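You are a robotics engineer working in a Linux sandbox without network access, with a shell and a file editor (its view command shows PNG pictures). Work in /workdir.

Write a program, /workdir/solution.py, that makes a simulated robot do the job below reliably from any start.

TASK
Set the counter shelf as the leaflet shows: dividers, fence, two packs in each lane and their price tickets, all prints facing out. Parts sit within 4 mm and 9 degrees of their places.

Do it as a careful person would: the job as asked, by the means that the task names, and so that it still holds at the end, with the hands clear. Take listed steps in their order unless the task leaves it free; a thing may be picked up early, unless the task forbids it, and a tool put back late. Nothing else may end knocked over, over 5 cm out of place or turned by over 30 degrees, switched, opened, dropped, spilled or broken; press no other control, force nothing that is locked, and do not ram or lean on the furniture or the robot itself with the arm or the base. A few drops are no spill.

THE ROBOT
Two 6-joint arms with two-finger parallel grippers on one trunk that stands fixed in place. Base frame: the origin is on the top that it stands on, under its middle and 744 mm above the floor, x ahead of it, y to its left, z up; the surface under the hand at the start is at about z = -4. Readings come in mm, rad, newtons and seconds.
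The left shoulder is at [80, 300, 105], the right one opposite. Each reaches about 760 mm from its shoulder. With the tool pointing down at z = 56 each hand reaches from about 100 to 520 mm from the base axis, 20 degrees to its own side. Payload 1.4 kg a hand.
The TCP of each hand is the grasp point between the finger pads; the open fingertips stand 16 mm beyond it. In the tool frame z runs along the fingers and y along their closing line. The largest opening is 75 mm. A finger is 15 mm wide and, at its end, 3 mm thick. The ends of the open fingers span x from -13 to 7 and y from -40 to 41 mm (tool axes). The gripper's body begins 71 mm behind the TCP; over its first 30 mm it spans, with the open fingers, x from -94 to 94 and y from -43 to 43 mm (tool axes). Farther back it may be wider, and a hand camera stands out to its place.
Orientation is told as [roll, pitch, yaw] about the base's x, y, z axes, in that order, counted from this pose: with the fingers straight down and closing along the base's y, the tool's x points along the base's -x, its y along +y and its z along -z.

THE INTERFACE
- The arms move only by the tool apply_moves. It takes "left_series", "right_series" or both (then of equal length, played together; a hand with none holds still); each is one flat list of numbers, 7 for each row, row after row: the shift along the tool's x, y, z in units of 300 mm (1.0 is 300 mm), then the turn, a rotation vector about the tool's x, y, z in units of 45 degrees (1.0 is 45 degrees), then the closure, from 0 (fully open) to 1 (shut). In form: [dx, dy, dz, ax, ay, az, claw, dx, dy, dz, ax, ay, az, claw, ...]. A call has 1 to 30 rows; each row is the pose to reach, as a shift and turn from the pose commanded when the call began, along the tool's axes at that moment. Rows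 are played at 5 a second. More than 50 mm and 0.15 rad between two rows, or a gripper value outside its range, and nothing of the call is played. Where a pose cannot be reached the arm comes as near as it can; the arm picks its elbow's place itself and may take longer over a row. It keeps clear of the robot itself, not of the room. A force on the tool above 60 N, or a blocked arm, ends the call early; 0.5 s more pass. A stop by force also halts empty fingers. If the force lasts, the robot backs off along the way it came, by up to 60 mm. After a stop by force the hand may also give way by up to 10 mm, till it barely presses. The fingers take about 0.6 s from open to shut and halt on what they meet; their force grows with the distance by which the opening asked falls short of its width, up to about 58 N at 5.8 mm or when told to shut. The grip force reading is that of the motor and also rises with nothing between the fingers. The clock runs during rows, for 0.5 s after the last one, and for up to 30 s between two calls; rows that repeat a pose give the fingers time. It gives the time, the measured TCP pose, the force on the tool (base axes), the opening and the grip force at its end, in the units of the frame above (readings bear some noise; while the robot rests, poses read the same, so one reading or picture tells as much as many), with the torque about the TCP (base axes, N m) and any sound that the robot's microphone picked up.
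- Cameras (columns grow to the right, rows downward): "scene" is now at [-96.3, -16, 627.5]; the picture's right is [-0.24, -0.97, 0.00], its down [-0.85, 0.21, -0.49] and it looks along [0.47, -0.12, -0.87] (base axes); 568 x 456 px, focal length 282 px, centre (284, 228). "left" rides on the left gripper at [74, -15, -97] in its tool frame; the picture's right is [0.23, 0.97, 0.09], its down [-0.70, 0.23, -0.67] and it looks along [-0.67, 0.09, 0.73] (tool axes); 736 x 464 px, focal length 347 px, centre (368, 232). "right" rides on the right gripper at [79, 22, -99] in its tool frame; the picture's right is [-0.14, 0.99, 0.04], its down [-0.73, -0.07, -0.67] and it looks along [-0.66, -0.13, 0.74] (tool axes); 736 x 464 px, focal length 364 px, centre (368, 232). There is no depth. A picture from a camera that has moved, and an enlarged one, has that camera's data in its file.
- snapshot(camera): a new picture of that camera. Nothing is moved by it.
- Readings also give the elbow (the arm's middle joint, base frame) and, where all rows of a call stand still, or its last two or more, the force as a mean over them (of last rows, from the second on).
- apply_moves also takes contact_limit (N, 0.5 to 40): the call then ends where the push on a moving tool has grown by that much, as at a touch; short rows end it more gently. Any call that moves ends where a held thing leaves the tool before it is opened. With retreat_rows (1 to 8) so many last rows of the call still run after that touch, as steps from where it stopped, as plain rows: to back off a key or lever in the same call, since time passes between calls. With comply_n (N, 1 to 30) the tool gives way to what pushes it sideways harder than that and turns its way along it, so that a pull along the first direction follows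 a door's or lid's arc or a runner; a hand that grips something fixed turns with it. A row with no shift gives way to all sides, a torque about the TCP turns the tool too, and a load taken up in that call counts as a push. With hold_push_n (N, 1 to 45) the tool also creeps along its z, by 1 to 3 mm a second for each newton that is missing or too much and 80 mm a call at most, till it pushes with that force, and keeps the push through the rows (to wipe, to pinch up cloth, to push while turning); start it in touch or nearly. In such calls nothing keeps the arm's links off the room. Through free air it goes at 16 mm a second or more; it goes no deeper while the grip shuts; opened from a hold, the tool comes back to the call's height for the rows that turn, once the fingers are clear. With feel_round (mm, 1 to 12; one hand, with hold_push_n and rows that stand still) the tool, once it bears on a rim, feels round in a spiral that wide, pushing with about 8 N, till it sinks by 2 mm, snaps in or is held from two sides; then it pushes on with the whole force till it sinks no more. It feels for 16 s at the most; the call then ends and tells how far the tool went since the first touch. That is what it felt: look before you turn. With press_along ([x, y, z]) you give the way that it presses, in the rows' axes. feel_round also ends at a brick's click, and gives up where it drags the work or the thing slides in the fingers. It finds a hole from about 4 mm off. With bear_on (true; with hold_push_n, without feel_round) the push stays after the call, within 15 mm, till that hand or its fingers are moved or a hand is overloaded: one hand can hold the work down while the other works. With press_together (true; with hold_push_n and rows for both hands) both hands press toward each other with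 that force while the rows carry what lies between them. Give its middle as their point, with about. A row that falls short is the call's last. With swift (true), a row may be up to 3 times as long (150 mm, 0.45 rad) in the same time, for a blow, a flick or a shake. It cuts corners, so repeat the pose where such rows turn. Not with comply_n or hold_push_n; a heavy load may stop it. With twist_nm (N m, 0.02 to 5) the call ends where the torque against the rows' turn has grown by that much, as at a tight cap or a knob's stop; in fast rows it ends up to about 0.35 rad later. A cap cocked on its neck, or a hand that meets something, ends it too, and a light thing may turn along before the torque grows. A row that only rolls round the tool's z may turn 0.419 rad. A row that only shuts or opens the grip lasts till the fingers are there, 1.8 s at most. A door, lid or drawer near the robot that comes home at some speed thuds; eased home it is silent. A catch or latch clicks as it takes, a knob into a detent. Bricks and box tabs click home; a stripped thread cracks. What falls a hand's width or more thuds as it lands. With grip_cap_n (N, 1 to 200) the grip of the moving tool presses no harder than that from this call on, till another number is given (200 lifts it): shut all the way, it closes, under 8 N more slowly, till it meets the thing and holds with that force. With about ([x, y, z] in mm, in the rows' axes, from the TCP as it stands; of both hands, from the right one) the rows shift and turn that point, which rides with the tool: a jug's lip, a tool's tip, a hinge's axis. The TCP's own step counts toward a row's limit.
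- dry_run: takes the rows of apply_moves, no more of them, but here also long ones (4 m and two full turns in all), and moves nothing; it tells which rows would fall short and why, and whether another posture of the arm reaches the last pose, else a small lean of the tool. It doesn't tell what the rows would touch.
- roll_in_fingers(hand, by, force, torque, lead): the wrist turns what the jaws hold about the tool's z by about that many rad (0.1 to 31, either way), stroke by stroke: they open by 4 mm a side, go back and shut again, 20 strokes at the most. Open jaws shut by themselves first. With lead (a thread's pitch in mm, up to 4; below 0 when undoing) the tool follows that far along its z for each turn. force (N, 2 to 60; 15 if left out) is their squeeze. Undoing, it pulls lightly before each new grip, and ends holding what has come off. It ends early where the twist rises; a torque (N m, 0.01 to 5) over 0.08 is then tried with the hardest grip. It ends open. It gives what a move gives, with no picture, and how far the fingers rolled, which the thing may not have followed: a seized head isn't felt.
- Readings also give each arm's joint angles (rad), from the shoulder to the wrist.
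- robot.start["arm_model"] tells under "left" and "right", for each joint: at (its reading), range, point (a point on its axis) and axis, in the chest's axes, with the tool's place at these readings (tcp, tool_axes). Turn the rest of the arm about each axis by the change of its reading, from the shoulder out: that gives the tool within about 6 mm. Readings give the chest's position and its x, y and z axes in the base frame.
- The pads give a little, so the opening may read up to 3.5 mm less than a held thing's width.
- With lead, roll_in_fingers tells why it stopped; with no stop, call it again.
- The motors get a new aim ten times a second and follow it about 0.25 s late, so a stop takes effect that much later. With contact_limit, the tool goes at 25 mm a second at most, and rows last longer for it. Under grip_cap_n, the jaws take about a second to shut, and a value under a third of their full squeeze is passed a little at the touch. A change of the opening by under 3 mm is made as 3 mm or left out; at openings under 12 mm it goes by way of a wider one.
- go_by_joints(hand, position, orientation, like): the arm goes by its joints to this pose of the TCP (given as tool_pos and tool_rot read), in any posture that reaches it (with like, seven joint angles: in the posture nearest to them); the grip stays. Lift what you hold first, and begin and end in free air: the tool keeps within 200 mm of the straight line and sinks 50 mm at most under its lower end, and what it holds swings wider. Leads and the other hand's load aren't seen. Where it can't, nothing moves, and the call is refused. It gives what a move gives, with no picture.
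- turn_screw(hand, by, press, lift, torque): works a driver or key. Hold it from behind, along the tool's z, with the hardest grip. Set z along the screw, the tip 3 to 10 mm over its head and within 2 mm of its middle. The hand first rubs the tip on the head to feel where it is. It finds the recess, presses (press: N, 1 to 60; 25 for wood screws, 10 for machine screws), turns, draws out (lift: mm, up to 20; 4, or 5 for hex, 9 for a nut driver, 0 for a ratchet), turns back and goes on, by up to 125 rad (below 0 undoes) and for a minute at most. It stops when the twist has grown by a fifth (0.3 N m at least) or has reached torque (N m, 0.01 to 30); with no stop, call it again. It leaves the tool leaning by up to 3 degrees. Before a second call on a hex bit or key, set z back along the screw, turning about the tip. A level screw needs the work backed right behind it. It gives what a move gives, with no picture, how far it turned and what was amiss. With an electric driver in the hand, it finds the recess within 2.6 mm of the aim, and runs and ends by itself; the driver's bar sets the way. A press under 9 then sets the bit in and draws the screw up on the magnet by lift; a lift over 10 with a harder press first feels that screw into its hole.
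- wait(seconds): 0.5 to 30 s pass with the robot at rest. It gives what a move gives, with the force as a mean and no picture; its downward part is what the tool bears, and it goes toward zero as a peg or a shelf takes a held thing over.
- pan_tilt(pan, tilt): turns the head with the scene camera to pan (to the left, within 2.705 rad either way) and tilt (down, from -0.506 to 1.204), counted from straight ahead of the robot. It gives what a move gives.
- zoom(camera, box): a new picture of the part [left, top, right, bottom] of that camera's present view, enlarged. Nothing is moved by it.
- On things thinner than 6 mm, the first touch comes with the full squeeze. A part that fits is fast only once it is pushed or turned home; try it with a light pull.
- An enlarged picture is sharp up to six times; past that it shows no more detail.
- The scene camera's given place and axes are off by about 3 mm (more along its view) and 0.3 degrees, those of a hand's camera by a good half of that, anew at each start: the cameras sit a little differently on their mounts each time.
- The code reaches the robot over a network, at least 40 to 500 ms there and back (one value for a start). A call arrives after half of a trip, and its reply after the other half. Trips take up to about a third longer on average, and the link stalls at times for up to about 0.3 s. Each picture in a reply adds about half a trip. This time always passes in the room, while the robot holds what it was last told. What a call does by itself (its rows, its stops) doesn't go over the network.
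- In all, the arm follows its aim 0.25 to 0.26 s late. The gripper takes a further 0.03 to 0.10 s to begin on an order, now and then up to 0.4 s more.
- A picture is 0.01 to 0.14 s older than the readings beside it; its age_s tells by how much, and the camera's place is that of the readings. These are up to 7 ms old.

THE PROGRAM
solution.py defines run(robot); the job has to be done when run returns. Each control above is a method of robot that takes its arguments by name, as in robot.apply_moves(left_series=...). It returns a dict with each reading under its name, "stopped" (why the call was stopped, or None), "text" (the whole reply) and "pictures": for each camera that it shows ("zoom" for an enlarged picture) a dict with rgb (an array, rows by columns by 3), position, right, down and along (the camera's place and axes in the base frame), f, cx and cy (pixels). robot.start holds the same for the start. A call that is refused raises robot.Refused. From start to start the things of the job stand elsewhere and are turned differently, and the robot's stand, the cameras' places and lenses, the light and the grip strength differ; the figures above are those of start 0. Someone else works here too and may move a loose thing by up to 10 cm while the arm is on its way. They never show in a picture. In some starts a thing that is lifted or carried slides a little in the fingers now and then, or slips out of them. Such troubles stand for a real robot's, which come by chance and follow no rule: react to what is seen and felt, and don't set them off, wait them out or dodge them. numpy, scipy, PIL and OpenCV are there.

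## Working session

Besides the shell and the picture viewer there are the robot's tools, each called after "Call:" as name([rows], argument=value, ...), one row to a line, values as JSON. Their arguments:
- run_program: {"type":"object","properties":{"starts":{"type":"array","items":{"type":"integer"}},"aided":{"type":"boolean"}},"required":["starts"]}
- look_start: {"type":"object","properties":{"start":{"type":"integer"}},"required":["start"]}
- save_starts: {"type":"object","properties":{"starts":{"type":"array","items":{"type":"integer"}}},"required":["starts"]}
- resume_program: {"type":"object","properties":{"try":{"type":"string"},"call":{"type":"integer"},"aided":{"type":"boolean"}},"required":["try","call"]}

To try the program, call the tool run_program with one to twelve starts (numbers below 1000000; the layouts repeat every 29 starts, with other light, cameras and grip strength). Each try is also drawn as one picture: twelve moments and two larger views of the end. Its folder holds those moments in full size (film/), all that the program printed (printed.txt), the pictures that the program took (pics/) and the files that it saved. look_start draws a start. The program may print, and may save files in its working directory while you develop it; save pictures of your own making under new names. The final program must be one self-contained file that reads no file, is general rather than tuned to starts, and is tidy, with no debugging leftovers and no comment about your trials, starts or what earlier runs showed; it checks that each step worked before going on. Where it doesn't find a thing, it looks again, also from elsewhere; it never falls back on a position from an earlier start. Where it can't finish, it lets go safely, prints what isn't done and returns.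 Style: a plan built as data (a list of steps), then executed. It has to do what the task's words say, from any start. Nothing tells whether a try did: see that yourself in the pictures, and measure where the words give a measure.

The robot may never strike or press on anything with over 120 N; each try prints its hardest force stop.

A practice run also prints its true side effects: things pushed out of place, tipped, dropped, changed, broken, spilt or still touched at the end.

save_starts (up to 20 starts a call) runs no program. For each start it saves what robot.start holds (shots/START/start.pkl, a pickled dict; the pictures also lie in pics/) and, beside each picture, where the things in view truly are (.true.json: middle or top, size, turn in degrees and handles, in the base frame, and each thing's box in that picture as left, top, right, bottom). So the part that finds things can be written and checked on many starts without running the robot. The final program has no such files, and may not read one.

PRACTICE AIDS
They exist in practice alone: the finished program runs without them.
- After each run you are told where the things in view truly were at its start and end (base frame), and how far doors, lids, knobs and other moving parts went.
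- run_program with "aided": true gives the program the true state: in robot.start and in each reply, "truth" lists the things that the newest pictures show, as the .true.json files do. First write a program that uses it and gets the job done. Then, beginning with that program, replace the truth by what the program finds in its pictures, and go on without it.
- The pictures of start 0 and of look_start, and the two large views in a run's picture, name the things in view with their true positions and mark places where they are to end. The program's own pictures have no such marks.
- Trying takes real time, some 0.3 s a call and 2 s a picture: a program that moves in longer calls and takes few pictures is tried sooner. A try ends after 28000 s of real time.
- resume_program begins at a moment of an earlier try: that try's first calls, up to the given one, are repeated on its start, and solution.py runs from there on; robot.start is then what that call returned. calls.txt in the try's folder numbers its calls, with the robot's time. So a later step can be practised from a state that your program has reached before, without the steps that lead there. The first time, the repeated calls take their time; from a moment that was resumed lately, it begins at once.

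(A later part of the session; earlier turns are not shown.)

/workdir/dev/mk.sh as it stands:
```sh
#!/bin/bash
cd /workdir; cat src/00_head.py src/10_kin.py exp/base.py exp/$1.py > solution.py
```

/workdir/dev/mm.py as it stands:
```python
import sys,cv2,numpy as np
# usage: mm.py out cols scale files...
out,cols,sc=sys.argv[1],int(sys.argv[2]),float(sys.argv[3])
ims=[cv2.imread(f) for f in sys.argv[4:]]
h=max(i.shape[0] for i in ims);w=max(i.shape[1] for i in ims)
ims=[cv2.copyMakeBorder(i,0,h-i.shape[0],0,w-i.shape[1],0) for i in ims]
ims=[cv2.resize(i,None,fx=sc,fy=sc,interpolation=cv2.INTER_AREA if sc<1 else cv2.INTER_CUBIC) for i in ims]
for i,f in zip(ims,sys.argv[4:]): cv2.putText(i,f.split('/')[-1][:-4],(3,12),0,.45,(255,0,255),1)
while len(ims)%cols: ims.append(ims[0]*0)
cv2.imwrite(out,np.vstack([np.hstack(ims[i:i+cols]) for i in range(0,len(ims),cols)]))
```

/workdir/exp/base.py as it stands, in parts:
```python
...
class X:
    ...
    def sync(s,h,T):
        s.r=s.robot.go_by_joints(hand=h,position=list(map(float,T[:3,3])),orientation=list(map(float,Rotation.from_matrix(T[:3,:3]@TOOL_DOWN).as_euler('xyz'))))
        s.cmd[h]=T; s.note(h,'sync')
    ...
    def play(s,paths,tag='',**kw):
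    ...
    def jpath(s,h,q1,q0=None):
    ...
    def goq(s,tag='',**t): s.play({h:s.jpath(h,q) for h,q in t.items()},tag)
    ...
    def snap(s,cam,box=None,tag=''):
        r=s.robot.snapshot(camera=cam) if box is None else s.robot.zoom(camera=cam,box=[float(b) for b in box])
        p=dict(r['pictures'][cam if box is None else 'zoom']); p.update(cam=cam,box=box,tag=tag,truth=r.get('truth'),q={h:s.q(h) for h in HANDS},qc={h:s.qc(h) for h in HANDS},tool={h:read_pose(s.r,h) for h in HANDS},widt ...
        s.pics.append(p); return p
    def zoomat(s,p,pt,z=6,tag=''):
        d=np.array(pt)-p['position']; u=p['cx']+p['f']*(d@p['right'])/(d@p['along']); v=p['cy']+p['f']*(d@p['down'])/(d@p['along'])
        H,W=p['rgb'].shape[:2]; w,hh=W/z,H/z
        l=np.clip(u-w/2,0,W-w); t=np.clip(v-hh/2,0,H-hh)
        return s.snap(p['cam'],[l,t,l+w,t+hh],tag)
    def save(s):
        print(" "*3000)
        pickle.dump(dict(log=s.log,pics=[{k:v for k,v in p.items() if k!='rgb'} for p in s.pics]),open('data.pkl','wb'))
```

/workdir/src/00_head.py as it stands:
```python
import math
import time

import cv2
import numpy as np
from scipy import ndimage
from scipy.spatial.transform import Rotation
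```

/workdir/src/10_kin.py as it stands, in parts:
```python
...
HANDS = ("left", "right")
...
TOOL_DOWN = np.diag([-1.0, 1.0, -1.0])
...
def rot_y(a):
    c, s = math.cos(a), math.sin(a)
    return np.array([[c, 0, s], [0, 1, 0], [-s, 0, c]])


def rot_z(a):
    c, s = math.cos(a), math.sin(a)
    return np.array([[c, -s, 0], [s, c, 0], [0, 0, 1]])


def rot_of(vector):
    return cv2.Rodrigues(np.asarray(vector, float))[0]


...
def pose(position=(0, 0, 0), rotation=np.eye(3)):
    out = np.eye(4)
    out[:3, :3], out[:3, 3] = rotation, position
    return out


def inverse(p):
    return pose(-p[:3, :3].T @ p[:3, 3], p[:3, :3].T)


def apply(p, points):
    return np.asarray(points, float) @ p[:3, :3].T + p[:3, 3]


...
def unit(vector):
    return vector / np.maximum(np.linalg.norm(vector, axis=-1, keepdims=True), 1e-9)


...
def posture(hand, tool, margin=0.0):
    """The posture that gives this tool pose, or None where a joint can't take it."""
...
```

```bash
cd /workdir; D=$(ls -d runs/*|tail -1); sed -e 's/ q \[[^]]*\]//; s/  */ /g; s/left t//; s/ 7[45].. None//; s/dq mrad//' $D/printed.txt | cut -c1-150 | awk 'NR<10 || NR>102 {print; next} {sub(/dp.*/,""); $3=""; print}'; python3 dev/mm.py v/a.png 3 .8 $(ls $D/pics/*.png | tail -6)
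```

```text
sync  0.8  [ 2.9 14.6 -9.2 10.5 -5.5 -2.9] dp [-0.1 0.2 -2.3] F [0.0, -0.1, 0.0]
sync right t 1.7  [-2.4 10.5 -5.7 6.1 4.4 2.4] dp [ 0.1 -0.2 -1.9] F [6.3, 0.6, 1.2]
  2.9  [-5.8 13.6 8.9 7. -5.1 9. ] dp [-1.4 -3.5 -8.1] F [-4.0, -0.6, -5.1]
 right t 2.9  [ 1.9 -0.2 25.1 3.7 2.6 -10. ] dp [-4.4 1.6 -7.5] F [-3.6, 0.3, -4.8]
  5.1  [ -5.6 -0.4 6.8 -17.8 1.6 6.1] dp [ 3.2 -1.1 0.9] F [-0.2, -2.4, 1.7]
 right t 5.1  [-2.3 7.6 -6.1 -7.9 -1.1 1.3] dp [ 3.1 -0.7 2. ] F [-0.2, 0.7, 2.6]
  8.2  [ 4.4 -5.5 -10.6 4. -5.3 -2.4] dp [1. 0.2 4.6] F [0.8, -0.1, 0.2]
wait  11.1  [ 4.8 -5.6 -10.1 3.5 -5.4 -2.8] dp [1.1 0.3 4.5] F [-1.6, 2.3, -2.0]
j0 10  11.9  [ 0.1 -6.2 -8.5 2.5 -5. -1.1] dp [-0.1 -0.9 4.3] F [-1.4, 0.6, -0.6]
j0 20  [-4.6 -5.9 -8.8 2.6 -5. -1.4]
j0 30  [-2.5 -5.3 -8.8 2. -5.1 -1.5]
j0 32  [-1.8 -4.8 -9.9 2.5 -5.3 -2.2]
j0 34  [ -3.6 -5. -10.1 2.9 -5.3 -2.4]
j0 36  [-1.2 -5.7 -8.7 2.3 -5.1 -1.8]
j0 30  [ 0.8 -4.2 -10. 4.1 -4. -0.9]
j0 20  [ 8.9 -6.7 -2.7 0.3 -5.5 -2.8]
j0 10  [ 1.1 -6.4 -2.8 2.2 -4.3 -2. ]
j0 0  [ 0.8 -6.4 -1.6 1. -3. -0.8]
j0 -10  [-0.8 -7.6 -0.5 1. -2.6 0.7]
j0 -20  [ 2.7 -6.2 -3.7 3.7 -5. -0.7]
j0 -30  [ 3.5 -7.5 -1.4 1.8 -4.7 0.5]
j0 -32  [ 4.3 -6.4 -3.3 3.6 -4.9 -0.3]
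j0 -34  [ 4.7 -5.9 -4.1 3.8 -5. -0.7]
j0 0  [-3.8 -5.6 -4. 3.5 -4.6 0.7]
j1 10  [ -3.8 -11.1 -2.6 3.6 -3.8 0.7]
j1 20  [ -4.3 -14.8 -0.8 2.5 -3.9 1.3]
j1 30  [ -3.8 -18.7 9. -0.4 -4.3 0.9]
j1 32  [ -0.2 -13.5 8.9 -0.4 -4.1 -1.6]
j1 34  [ 0.1 -14.5 8.6 -0.3 -5. -0.9]
j1 36  [ -0.3 -16.5 8.7 -0.3 -4.9 -0.5]
j1 30  [ -0.7 -10.7 9.8 -1.2 -4.8 -0.1]
j1 20  [-1.4 1.4 0.6 0.8 -4.7 -0.5]
j1 10  [-3.9 11.3 -2.7 3.4 -4.1 2. ]
j1 0  [-3.1 18.2 -1.7 1.4 -3.4 0.2]
j1 -10  [-1.7 16.8 -0.8 1. -4.3 -0.3]
j1 -20  [-2.7 20.2 -1.9 1.6 -4.1 -0.3]
j1 -30  [-0.9 8.8 0.6 -1.5 -4.5 -0.2]
j1 -32  [-0.5 10.7 1.1 -1.9 -4.3 0.4]
j1 -34  [-1.7 12.7 0.7 -1.5 -4.5 -0.4]
j1 0  [ -0.2 -20.5 8.4 -2. -5.1 -1.8]
j2 10  [ -2.1 -14.4 1.8 -0.5 -2.6 1. ]
j2 20  [ -0.9 -14.1 1.8 -1.8 -3.2 -0. ]
j2 30  [ -2.3 -12.8 -6.4 -1.8 -3.2 0.3]
j2 32  [ -1.2 -11.8 -0.9 -1.4 -4.4 0.3]
j2 34  [ -1.2 -11.8 -2.9 -1.4 -4.4 0.3]
j2 36  [-1.6 -4.9 -5.9 1.7 -3.8 -0.2]
j2 30  [-1. -5.1 0.4 1.6 -3.9 -0.8]
j2 20  [-2.8 -5.8 11. -0.3 -3.7 -0. ]
j2 10  [-0.9 -5.5 15.2 0.2 -5.8 -0.9]
j2 0  [-2.2 -5.5 10.1 1.3 -4.1 0.2]
j2 -10  [-3.2 -4. 7.6 0.3 -3.8 0.1]
j2 -20  [-4. -2.2 3.5 1.6 -4.6 -0.1]
j2 -30  [ 0.3 -1.6 0.1 4.4 -4.4 -0.5]
j2 -32  [-1.8 -2.2 3.3 3.8 -4.4 -0.3]
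j2 -34  [-2.4 -1.9 4.4 4.4 -4.2 0.2]
j2 0  [ -1.7 -0.3 -17.7 4.9 -4.7 -0.4]
j3 10  [-1.4 -1.2 -4.1 -8.8 -3.3 -0.6]
j3 20  [-1.9 -1.3 -4.6 -9.2 -3.4 1.1]
j3 30  [-1.9 0.9 -5.3 -9.6 -2.4 -0.8]
j3 32  [ -1.2 -0.2 -4.3 -11.5 -2.4 -0.5]
j3 34  [ -1.6 -0.6 -3.4 -11. -3.6 -1. ]
j3 36  [ -1.9 -0. -3.8 -12.2 -3.8 -1.7]
j3 30  [-2. -0.6 -2.7 -1.8 -3.8 -1.7]
j3 20  [-1.3 0.4 -4.7 13.2 -3.4 -0.4]
j3 10  [-2.4 2.1 -6.9 18.7 -5. -0.4]
j3 0  [-3.7 0.8 -3.9 17. -4.2 0.8]
j3 -10  [-4.3 1.7 -4.3 12.6 -2.4 1.1]
j3 -20  [ 0.1 2. -2.7 4.6 -4.1 -0.4]
j3 -30  [-0.8 0.7 0.2 5. -5.4 0.4]
j3 -32  [-2.3 2.8 -3.2 12.3 -5.6 -0.1]
j3 -34  [-1.7 0.8 -1.2 4.2 -4.8 1.1]
j3 0  [ 0.8 1.7 -2.8 -8. -5. -0.8]
j4 10  [-1. 1.6 -1.5 -7.8 -8.5 0.9]
j4 20  [-1.2 2. -0.1 -9. -8.8 0.2]
j4 30  [-1. 1.9 -1.2 -7.5 -8.1 -1. ]
j4 32  [ -1.6 1.6 -0.7 -7.5 -11.9 -0.4]
j4 34  [ 0.3 1.8 -1.1 -7.5 -15.9 -0.3]
j4 36  [ -0.2 2.3 -1. -7.8 -11.8 0.2]
j4 30  [-3.1 -0.3 1.3 -9.5 -0.7 0. ]
j4 20  [ 2.1 1.1 0.5 -8.7 3.2 -4. ]
j4 10  [ -1.3 0.3 2.1 -10.7 12.8 -1.7]
j4 0  [-1.5 0.1 1.7 -8.4 13.8 -1.5]
j4 -10  [-0.8 2.2 -2.5 -4.8 14.8 -1.2]
j4 -20  [ 0.1 1.5 -0.5 -6.6 12.6 -2.1]
j4 -30  [ 0.9 0.9 -0.4 -5.6 10.4 -2.8]
j4 -32  [ 0.3 2.1 -1.7 -4.6 14.5 -2.2]
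j4 -34  [ 0. 0.9 0.6 -5.8 11.6 -1.9]
j4 0  [ 1.8 2.6 -0.3 -5.7 -14.4 -1.8]
j5 10  [-0.4 1.5 1.1 -6. -8.6 -7.1]
j5 20  [ 2.3 2.1 -1.8 -2. -11.6 -15.1]
j5 30  [-0.3 1.7 -0.4 -2.4 -9. -5.4]
j5 32  [ 0.1 1.7 -0.8 -2.1 -10.1 -9.9]
j5 34  [ 0.1 1.7 -0.8 -2.1 -10.1 -13.9]
j5 36  [ -0.6 0.7 1.2 -1.2 -8.4 -10.3]
j5 30  [-0.5 0.8 0.3 -0.2 -8.4 -2.3]
j5 20  [-0.9 0.8 0.6 -0.4 -9.3 6.4]
j5 10  [-0.1 1.4 0.6 -0.6 -9.2 11.1]
j5 0  [ 0.7 -0.5 2.3 -2.1 -8.4 6.1]
j5 -10  [ 0.3 -0.1 1.7 -1.8 -7.5 10. ]
j5 -20  [-2.7 1.1 0.5 0.4 -8.2 7.7]
j5 -30  [ 0.5 1.9 -1.7 0.8 -10.5 7.2]
j5 -32  [-0.3 3.1 -3. 1.7 -8.2 8.1]
j5 -34  84.9  [-0.8 0.9 0. -1.1 -7.4 11.6] dp [-1.1 -1.7 -0.3] F [-2.6, 1.5, -0.8]
j5 0  85.7  [ 1.1 -0.7 3. -2.4 -7. -7.8] dp [-0.3 -0.3 -0.5] F [-1.4, 1.2, -0.6]
sync  86.5  [-2.2 -0.8 3.1 -2.4 -3.9 -7.5] dp [-0.8 -0.8 -0.5] F [-0.4, 1.5, -0.7]
 
```

View /workdir/v/a.png

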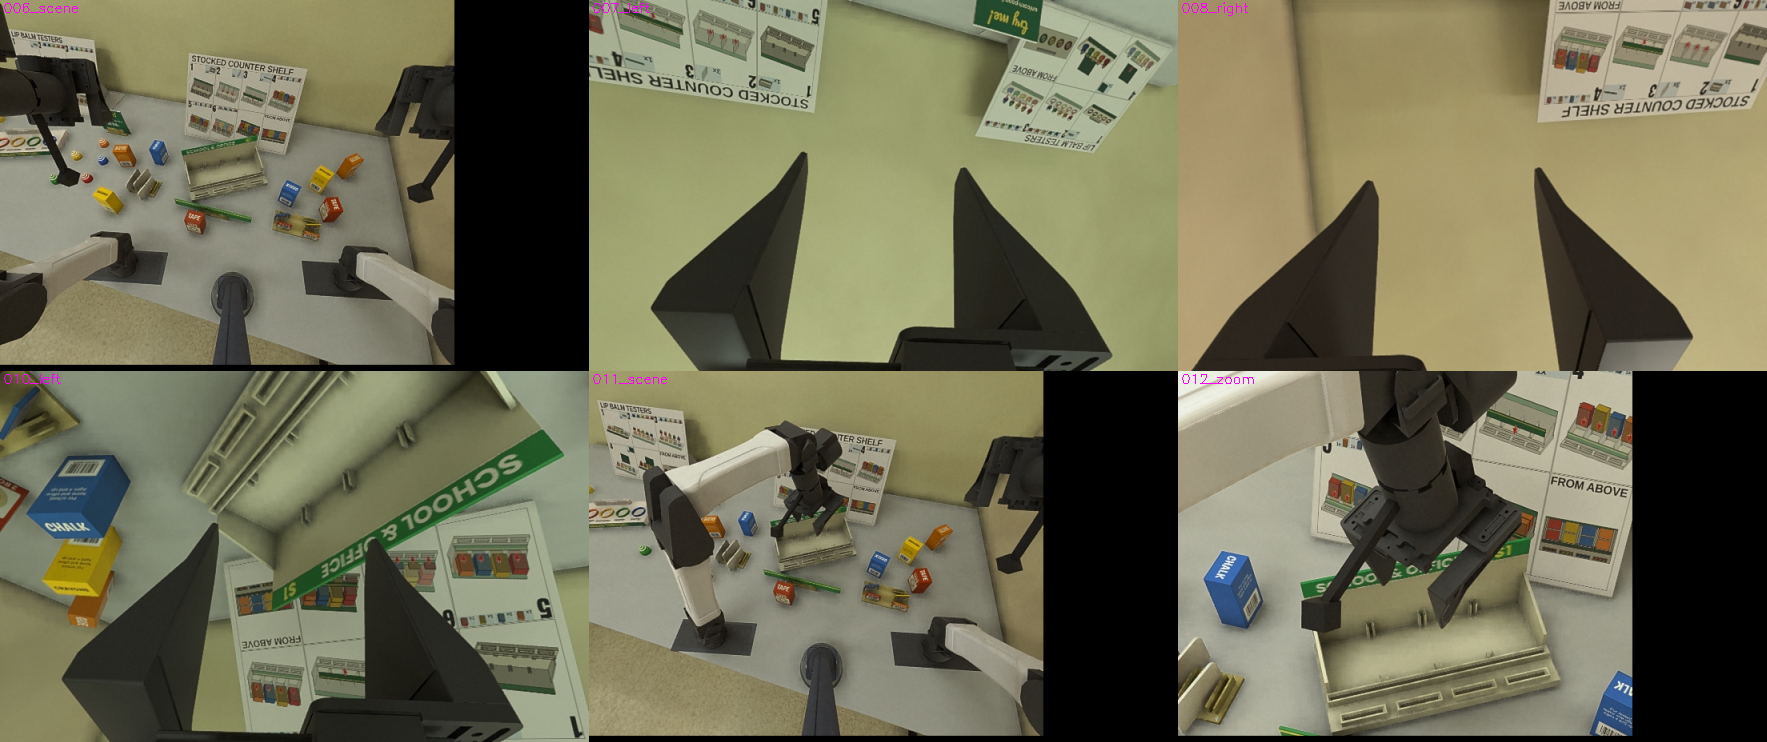

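```bash
cd /workdir; cat > exp/e2.py <<'E'
def run(robot):
    x=X(robot)
    rng=np.random.default_rng(1)
    sh=[t for t in robot.start['truth'] if t['name']=='counter shelf'][0]
    S=pose([*sh['centre'][:2],sh['foot_top_z'][0]],rot_z(math.radians(sh['yaw'])))
    try:
        for h in HANDS: x.sync(h,pose(x.cmd[h][:3,3]+[0,0,20],rot_y(-.1)@TOOL_DOWN))
        up=[0,0.3,1.1,1.3,0,0]
        x.goq(left=up,right=up)
        park=[0,-0.6,1.5,1.3,0,0]
        x.goq(left=park,right=park)
        p=x.snap('scene')
        for a in (-80,0,80):
            for b in ((0,-30,10),(0,60,70)): x.zoomat(p,apply(S,np.array(b)+[a,0,0]),6,'shelf')
        for t in p['truth']:
            if t['name']!='counter shelf': x.zoomat(p,t['centre'],6,t['name'])
        for h in HANDS:
            for c in (0,.5,.95,1,0):
                x.claw[h]=c; x.play({h:[x.cmd[h]]*5},None); x.snap(h,tag='fingers')
            via=np.array([-.7 if h=='left' else .7,0.1,1.2,1.4,0,0])
            x.goq(**{h:via})
            n=0
            while n<36:
                R=rot_z(rng.uniform(-3,3))@TOOL_DOWN
                R=rot_of([*rng.uniform(-.6,.6,2),0])@R
                pos=apply(S,[rng.uniform(-200,200),rng.uniform(-200,60),rng.uniform(165,230)])
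                T=pose(pos,R); q=posture(h,T,.05)
                if q is None or pos[0]>430: continue
                c=apply(T,[80,0,-98]); al=R@[-.8,0,.6]
                if c[2]<190: continue
                if unit(apply(S,[0,0,20])-c)@al<.9 and unit(apply(S,[0,0,20])-c)@(R@[-.4,0,.916])<.95: continue
                P=x.jpath(h,q)
                if min(min(t[2,3],apply(t,[80,0,-98])[2]) for t in P)<160: continue
                x.play({h:P},None); x.snap(h,tag='cal'); n+=1
            x.goq(**{h:via})
            if h=='left':
                for roll,wy in ((0,0),(1.57,0),(-1.57,0)):
                    x.goq(left=[-1.1,0.0,1.5,0.1,wy,roll])
                    p=x.snap('scene',tag='grip'); x.zoomat(p,apply(x.cmd[h],[0,0,-50]),1.8,'grip')
                x.goq(**{h:via})
            x.goq(**{h:park})
    finally: x.save()
E
dev/mk.sh e2
```

```text
(no output)
```

Call:
run_program(starts=[16,1], aided=true)

```text
start 16: the program ran to its end; ended at 295 s after 206 calls; force stops 0; side effects: none; picture: runs/008_start16/film.png
truly, at the start (base frame, mm): counter shelf middle [373.0, 41.0, 59.0], turned -71.0 degrees; shelf divider middle [330.0, 353.0, 27.0], turned -102.0 degrees; shelf divider middle [334.0, 324.0, 27.0], turned -111.0 degrees; shelf divider middle [300.0, 299.0, 27.0], turned -111.0 degrees; front fence middle [234.0, 75.0, 21.0], turned -102.0 degrees; tape pack middle [183.0, 117.0, 36.0], turned -103.0 degrees; tape pack middle [248.0, -285.0, 36.0], turned -173.0 degrees; red price ticket middle [194.0, -144.0, 21.0], turned -102.0 degrees; crayon box middle [353.0, -272.0, 44.0], turned 49.0 degrees; crayon box middle [237.0, 396.0, 44.0], turned 72.0 degrees; yellow price ticket middle [197.0, -228.0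, 21.0], turned -87.0 degrees; chalk box middle [447.0, 289.0, 40.0], turned 168.0 degrees; chalk box middle [296.0, -165.0, 40.0], turned 60.0 degrees; blue price ticket middle [225.0, -142.0, 21.0], turned -85.0 degrees; glue stick pack middle [423.0, 408.0, 42.0], turned 95.0 degrees; glue stick pack middle [419.0, -383.0, 42.0], turned -60.0 degrees
truly, at the end (base frame, mm): counter shelf middle [373.0, 41.0, 59.0], turned -71.0 degrees; shelf divider middle [330.0, 353.0, 27.0], turned -102.0 degrees; shelf divider middle [334.0, 324.0, 27.0], turned -111.0 degrees; shelf divider middle [300.0, 299.0, 27.0], turned -111.0 degrees; front fence middle [234.0, 75.0, 21.0], turned -102.0 degrees; tape pack middle [183.0, 117.0, 36.0], turned -103.0 degrees; tape pack middle [248.0, -285.0, 36.0], turned -173.0 degrees; red price ticket middle [194.0, -144.0, 21.0], turned -102.0 degrees; crayon box middle [353.0, -272.0, 44.0], turned 49.0 degrees; crayon box middle [237.0, 396.0, 44.0], turned 72.0 degrees; yellow price ticket middle [197.0, -228.0, 21.0], turned -87.0 degrees; chalk box middle [447.0, 289.0, 40.0], turned 168.0 degrees; chalk box middle [296.0, -165.0, 40.0], turned 60.0 degrees; blue price ticket middle [225.0, -142.0, 21.0], turned -85.0 degrees; glue stick pack middle [423.0, 408.0, 42.0], turned 95.0 degrees; glue stick pack middle [419.0, -383.0, 42.0], turned -60.0 degrees

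start 1: the program ran to its end; ended at 277 s after 208 calls; force stops 0; side effects: none; picture: runs/008_start1/film.png
truly, at the start (base frame, mm): counter shelf middle [345.0, -63.0, 66.0], turned 129.0 degrees; shelf divider middle [191.0, 231.0, 30.0], turned -84.0 degrees; shelf divider middle [205.0, 202.0, 30.0], turned -87.0 degrees; shelf divider middle [202.0, 162.0, 30.0], turned -91.0 degrees; front fence middle [189.0, -67.0, 24.0], turned -84.0 degrees; tape pack middle [243.0, -467.0, 40.0], turned -40.0 degrees; tape pack middle [346.0, -390.0, 40.0], turned 125.0 degrees; red price ticket middle [267.0, -279.0, 24.0], turned 96.0 degrees; crayon box middle [260.0, 356.0, 48.0], turned -76.0 degrees; crayon box middle [393.0, 164.0, 48.0], turned -61.0 degrees; yellow price ticket middle [229.0, -277.0, 24.0], turned -70.0 degrees; chalk box middle [456.0, -416.0, 44.0], turned 70.0 degrees; chalk box middle [295.0, 192.0, 44.0], turned 162.0 degrees; blue price ticket middle [256.0, -372.0, 24.0], turned 98.0 degrees; glue stick pack middle [410.0, 266.0, 46.0], turned 112.0 degrees; glue stick pack middle [484.0, -248.0, 46.0], turned -80.0 degrees
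truly, at the end (base frame, mm): counter shelf middle [349.0, -15.0, 66.0], turned 128.0 degrees; shelf divider middle [191.0, 231.0, 30.0], turned -84.0 degrees; shelf divider middle [205.0, 202.0, 30.0], turned -87.0 degrees; shelf divider middle [202.0, 162.0, 30.0], turned -91.0 degrees; front fence middle [189.0, -67.0, 24.0], turned -84.0 degrees; tape pack middle [243.0, -467.0, 40.0], turned -40.0 degrees; tape pack middle [346.0, -390.0, 40.0], turned 125.0 degrees; red price ticket middle [267.0, -279.0, 24.0], turned 96.0 degrees; crayon box middle [260.0, 356.0, 48.0], turned -76.0 degrees; crayon box middle [393.0, 164.0, 48.0], turned -61.0 degrees; yellow price ticket middle [229.0, -277.0, 24.0], turned -70.0 degrees; chalk box middle [456.0, -416.0, 44.0], turned 70.0 degrees; chalk box middle [295.0, 192.0, 44.0], turned 162.0 degrees; blue price ticket middle [256.0, -372.0, 24.0], turned 98.0 degrees; glue stick pack middle [410.0, 266.0, 46.0], turned 112.0 degrees; glue stick pack middle [484.0, -248.0, 46.0], turned -80.0 degrees
```

```bash
cd /workdir; ls runs; cat > dev/ld.py <<'E'
import pickle,glob,cv2,numpy as np
def load(D):
    d=pickle.load(open(D+'/data.pkl','rb'))
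    fs=[f for f in sorted(glob.glob(D+'/pics/*.png'),key=lambda f:int(f.split('/')[-1].split('_')[0])) if not f.split('/')[-1].startswith('000')]
    assert len(fs)==len(d['pics']),(len(fs),len(d['pics']))
    for p,f in zip(d['pics'],fs): p['file']=f; p['rgb']=cv2.imread(f)[:,:,::-1].copy()
    return d
def mont(ims,out,cols=3,sc=1.,rgb=True):
    h=max(i.shape[0] for i in ims);w=max(i.shape[1] for i in ims)
    ims=[cv2.copyMakeBorder(i,0,h-i.shape[0],0,w-i.shape[1],0) for i in ims]
    ims=[cv2.resize(i,None,fx=sc,fy=sc,interpolation=cv2.INTER_AREA if sc<1 else cv2.INTER_CUBIC) for i in ims]
    while len(ims)%cols: ims.append(ims[0]*0)
    im=np.vstack([np.hstack(ims[i:i+cols]) for i in range(0,len(ims),cols)])
    cv2.imwrite(out,im[:,:,::-1] if rgb and im.ndim==3 else im)
E
python3 - <<'E'
import sys; sys.path.insert(0,'dev')
from ld import *
d=load(sorted(glob.glob('runs/*start16'))[-1])
mont([p['rgb'] for p in d['pics'] if p['tag']=='grip'],'v/a.png',3,1)
mont([p['rgb'] for p in d['pics'] if p['tag']=='cal'][::6],'v/b.png',4,.6)
E
```

```text
002_start1
004_start16
006_start16
007_start16
008_start1
008_start16
```

View /workdir/v/a.png

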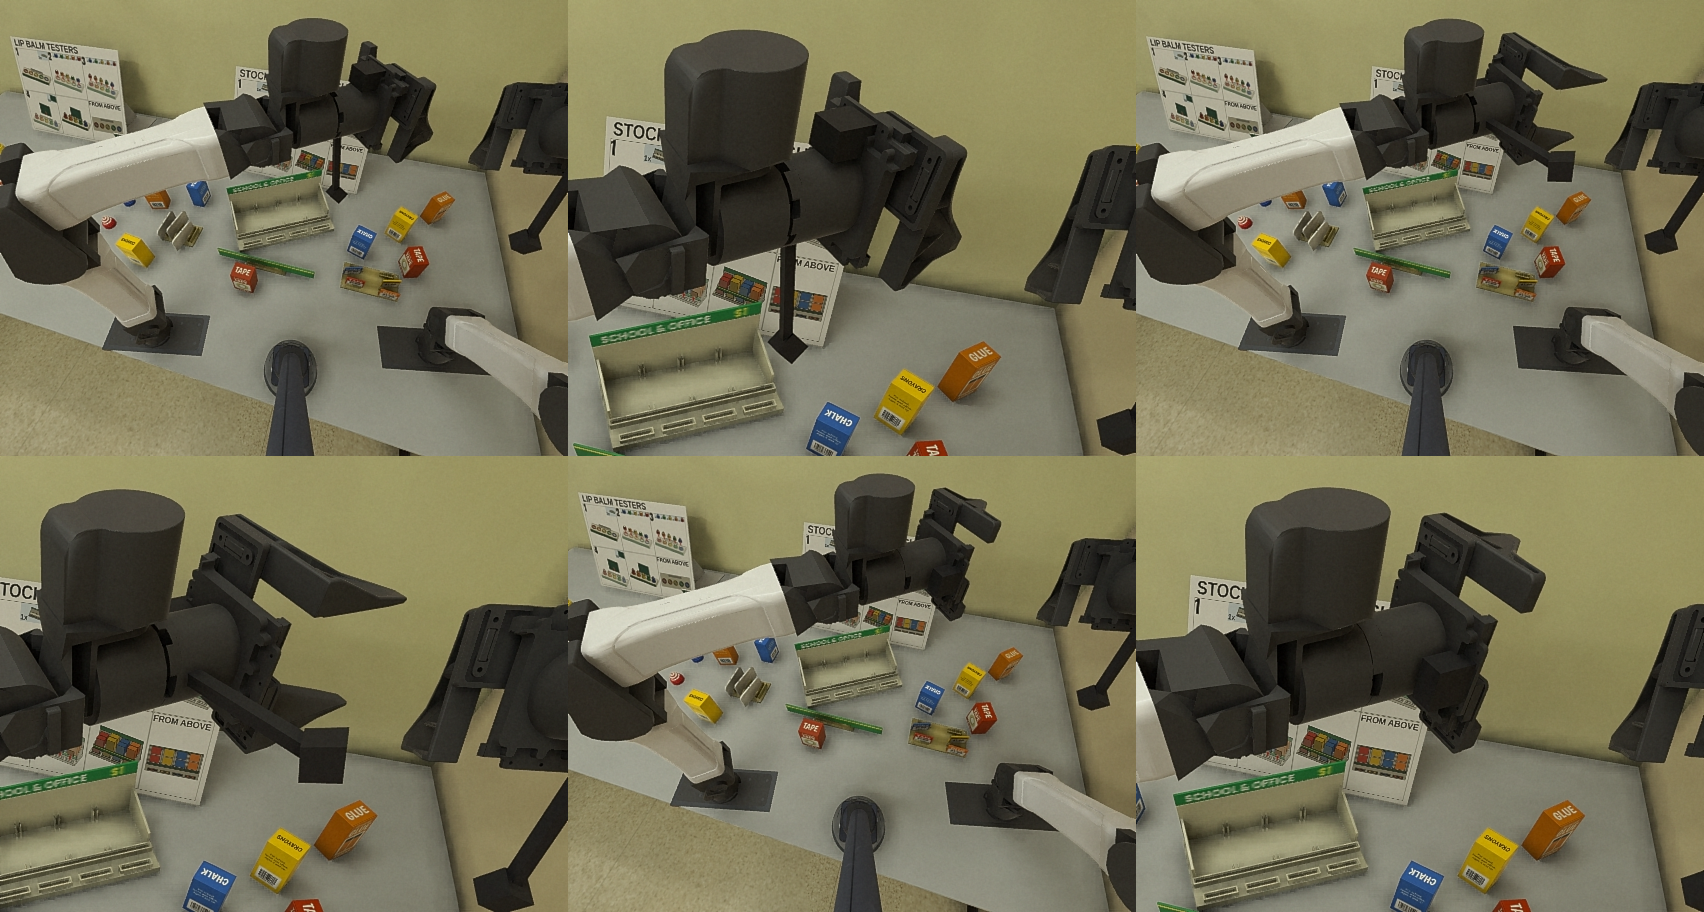

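View /workdir/v/b.png

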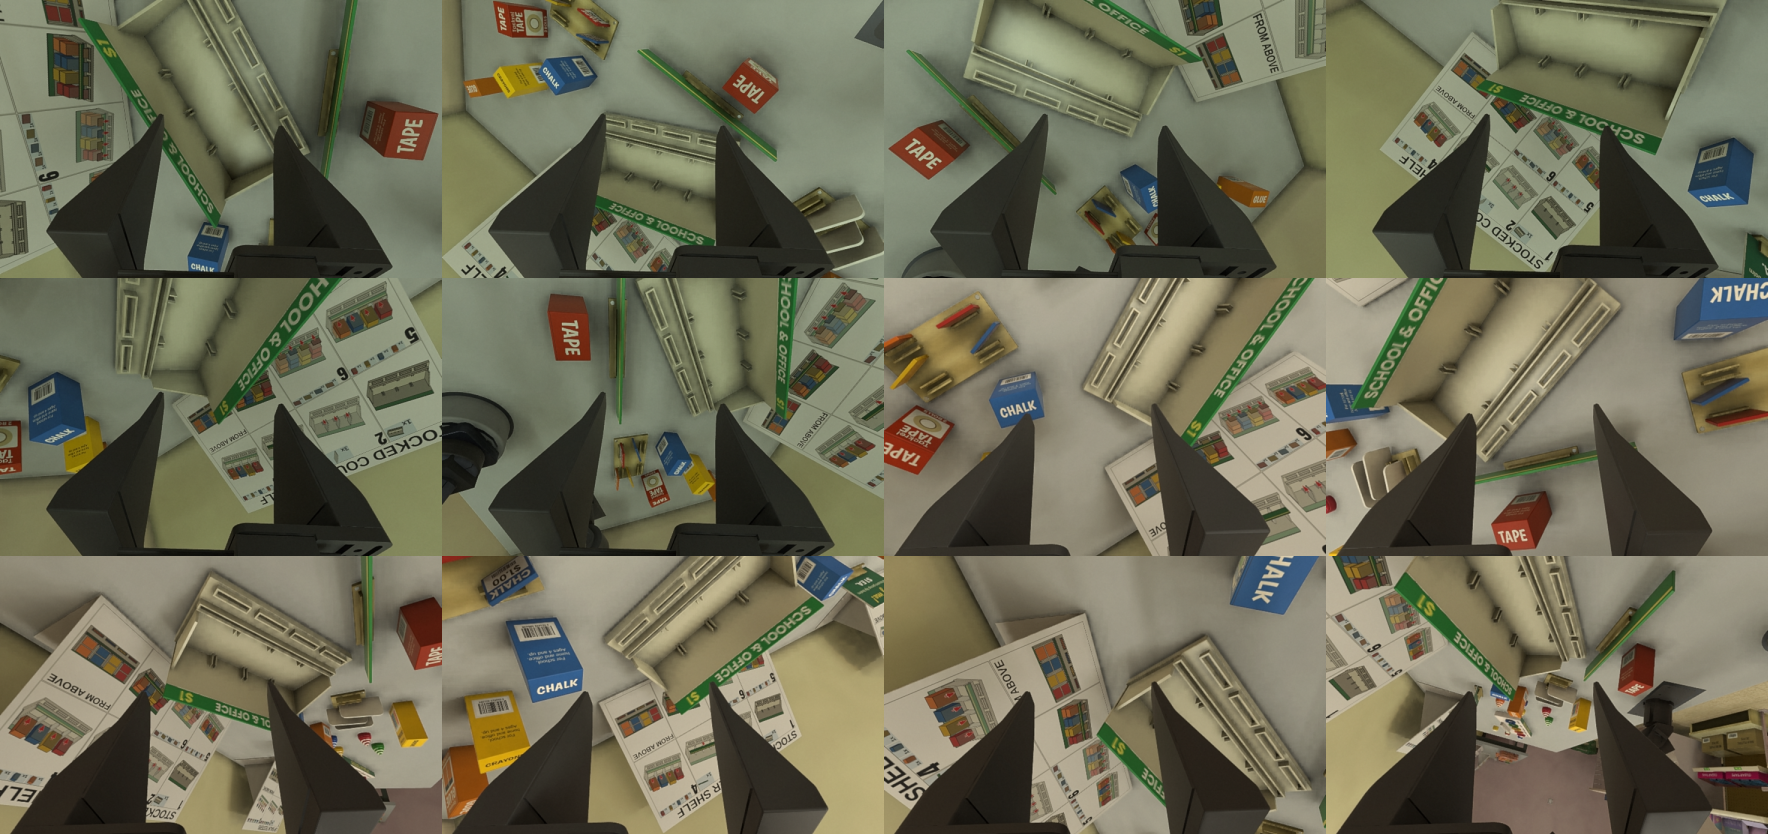

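```bash
cd /workdir; python3 - <<'E'
import sys; sys.path.insert(0,'dev')
from ld import *
d=load('runs/008_start16')
P=[p for p in d['pics'] if p['tag']=='shelf']
mont([P[0]['rgb'][30:400,30:400],P[4]['rgb'][30:400,150:520]],'v/a.png',2,2.4)
for i in (0,4):print({k:P[i][k] for k in('f','cx','cy')})
d=load('runs/008_start1')
mont([p['rgb'][100:356,124:444] for p in d['pics'] if p['cam']=='scene' and p['tag'] not in('','grip','shelf')],'v/b.png',6,.9)
E
```

```text
{'f': 1647.8, 'cx': 452.8, 'cy': 172.2}
{'f': 1648.4, 'cx': 118.4, 'cy': 247.8}
```

View /workdir/v/a.png

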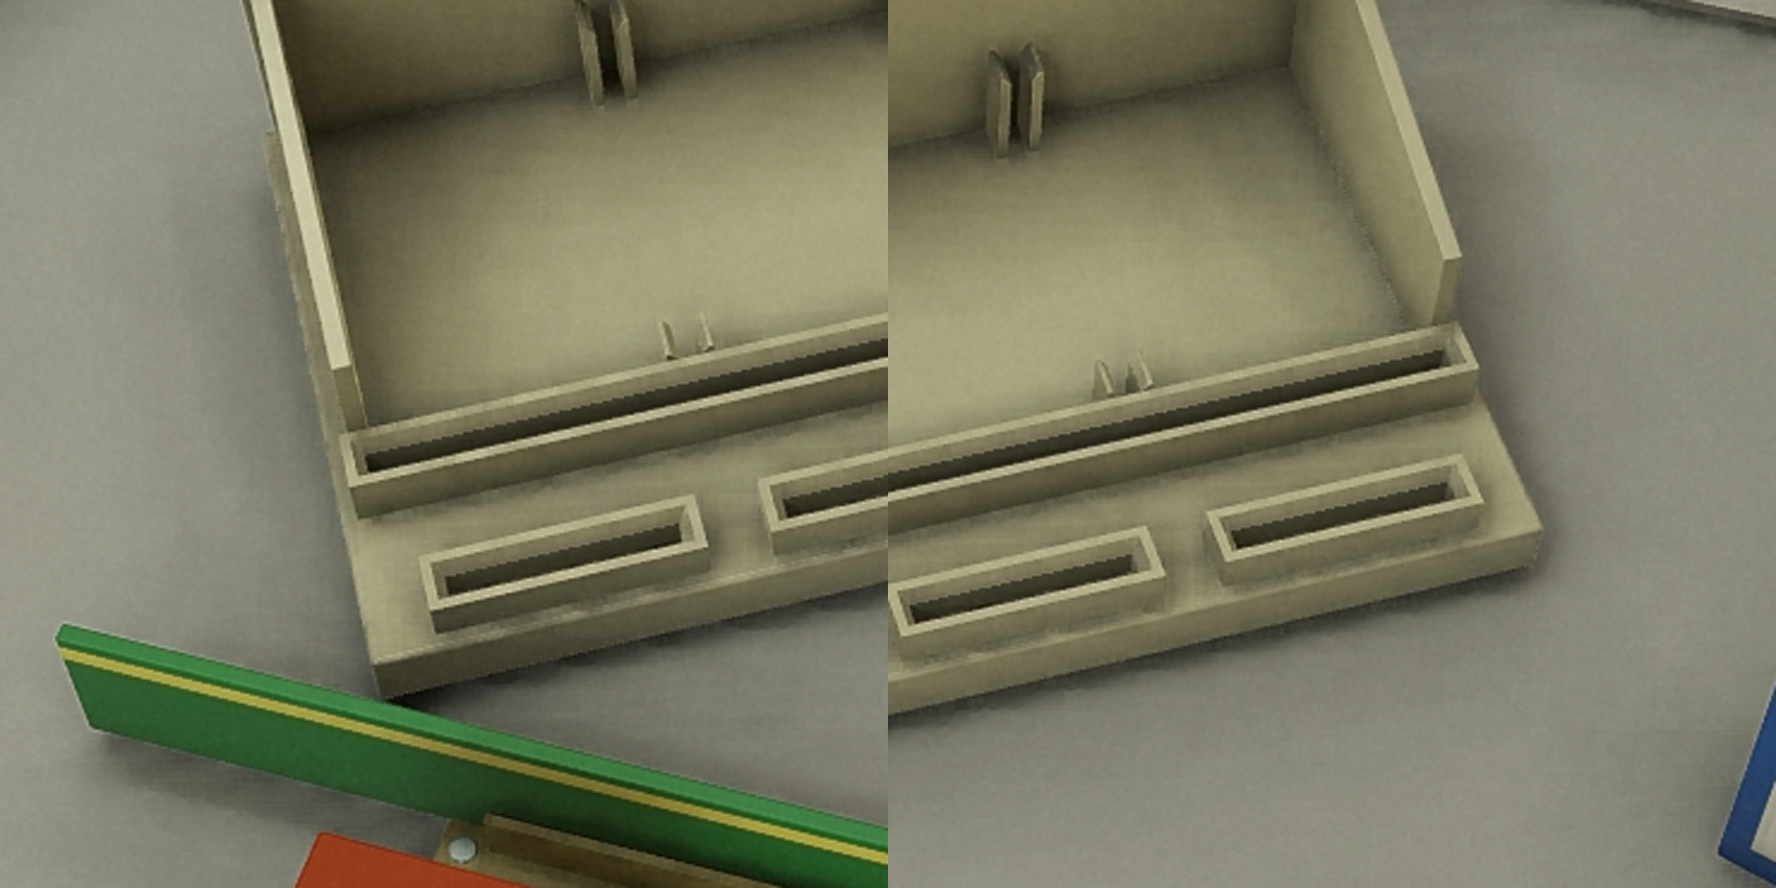

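View /workdir/v/b.png

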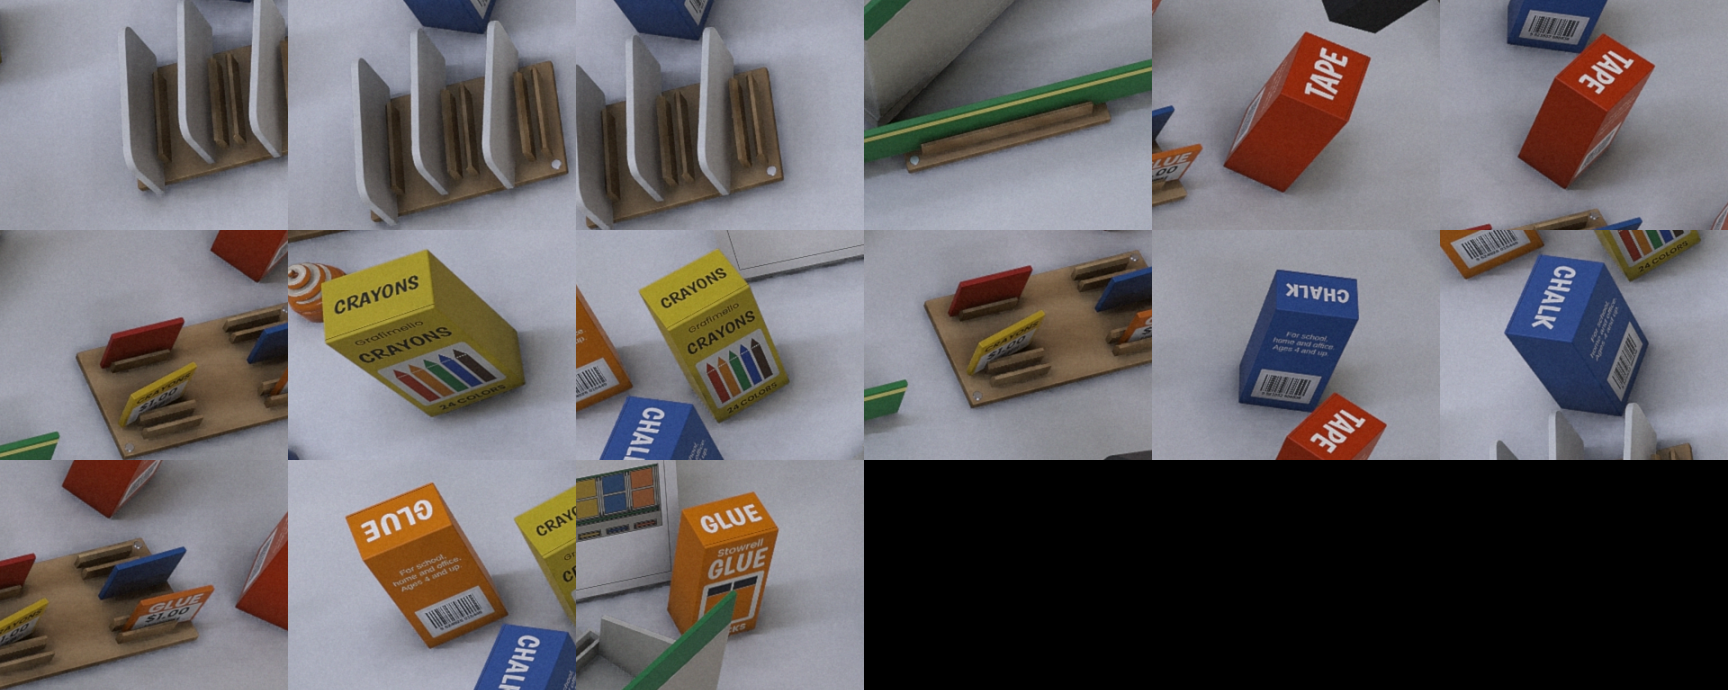

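```bash
cd /workdir; python3 - <<'E'
import sys; sys.path.insert(0,'dev')
from ld import *
exec(open('src/00_head.py').read()+open('src/10_kin.py').read())
np.set_printoptions(precision=1,suppress=True)
d=load('runs/008_start16')
P=[p for p in d['pics'] if p['tag']=='shelf']
def bp(u,v,z):
    p,ox=(P[0],30) if u<888 else (P[4],150); u%=888
    u=u/2.4+ox; v=v/2.4+30
    r=p['along']+p['right']*(u-p['cx'])/p['f']+p['down']*(v-p['cy'])/p['f']
    return p['position']+r*(z-p['position'][2])/r[2]
a,b=bp(382,697,0),bp(1535,567,0)
print(a,b,np.linalg.norm(a-b),np.degrees(np.arctan2(*(b-a)[1::-1])))
S=pose((a+b)/2,rot_z(np.arctan2(*(b-a)[1::-1]))); k=280/np.linalg.norm(a-b)
def L(u,v,z): return apply(inverse(S),bp(u,v,z/k))*k
for n,uv,zs in [('basetop',(373,663),(10,12)),('basetopR',(1543,528),(10,12)),('ch bot FL',(361,517),(11,12)),('ch top FL',(352,486),(20,22,24)),('ch top BL',(340,436),(22,)),('ch top FR',(1478,367),(22,)),
 ('t bot FL',(438,632),(12,)),('t FL',(430,607),(18,20,22)),('t BL',(420,556),(20,)),('t BR',(696,495),(20,)),('t2 BL',(758,480),(20,)),('t4 FR',(1484,501),(20,)),('t in BL',(431,564),(20,)),('t low BL',(444,577),(17,18)),
 ('side ft',(332,367),(36,40,44)),('side ft2',(352,364),(40,)),('side ftR',(1443,261),(36,40,44)),('side ftR2',(1462,257),(40,)),('floor corner',(1291,66),(12,)),('base back',(266,132),(12,)),
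 ('prong bot',(597,105),(12,)),('prong bot',(607,103),(12,)),('prong bot',(627,99),(12,)),('prong bot',(637,97),(12,)),('prong top',(1008,65),(36,40,44)),('prong botR',(1003,157),(12,)),('fprong',(663,320),(20,22,24)),('fprong',(703,312),(22,))]:
    print(n,[L(*uv,z) for z in zs])
E
```

```text
[273.5 144.6   0. ] [ 359.7 -108.6    0. ] 267.50546228783526 -71.18687644312044
basetop [array([-140.1,    1.8,   10. ]), array([-140.1,    0.5,   12. ])]
basetopR [array([141.1,   2.5,  10. ]), array([140.3,   1.2,  12. ])]
ch bot FL [array([-136.7,   34.7,   11. ]), array([-136.6,   34. ,   12. ])]
ch top FL [array([-136.9,   36.2,   20. ]), array([-136.9,   34.8,   22. ]), array([-136.9,   33.4,   24. ])]
ch top BL [array([-137.2,   47. ,   22. ])]
ch top FR [array([138.2,  36.3,  22. ])]
t bot FL [array([-126.8,    4.1,   12. ])]
t FL [array([-127.3,    6.2,   18. ]), array([-127.2,    5. ,   20. ]), array([-127.2,    3.7,   22. ])]
t BL [array([-127. ,   16.8,   20. ])]
t BR [array([-72.7,  16.6,  20. ])]
t2 BL [array([-60.3,  16.8,  20. ])]
t4 FR [array([128.1,   5.6,  20. ])]
t in BL [array([-125.3,   14.5,   20. ])]
t low BL [array([-123.4,   12.8,   17. ]), array([-123.4,   12.2,   18. ])]
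side ft [array([-135.7,   53.5,   36. ]), array([-135.6,   50.6,   40. ]), array([-135.5,   47.7,   44. ])]
side ft2 [array([-131.8,   50.3,   40. ])]
side ftR [array([135.3,  54.3,  36. ]), array([133.7,  51.3,  40. ]), array([132. ,  48.4,  44. ])]
side ftR2 [array([137.8,  51.3,  40. ])]
floor corner [array([132.3, 132.5,  12. ])]
base back [array([-139.5,  134.4,   12. ])]
prong bot [array([-70.9, 123.3,  12. ])]
prong bot [array([-68.8, 123.3,  12. ])]
prong bot [array([-64.5, 123.2,  12. ])]
prong bot [array([-62.3, 123.2,  12. ])]
prong top [array([ 65. , 128.8,  36. ]), array([ 63.8, 125.4,  40. ]), array([ 62.6, 122. ,  44. ])]
prong botR [array([ 63.5, 124. ,  12. ])]
fprong [array([-70. ,  59.2,  20. ]), array([-70.2,  57.8,  22. ]), array([-70.4,  56.3,  24. ])]
fprong [array([-62.1,  57.6,  22. ])]
```

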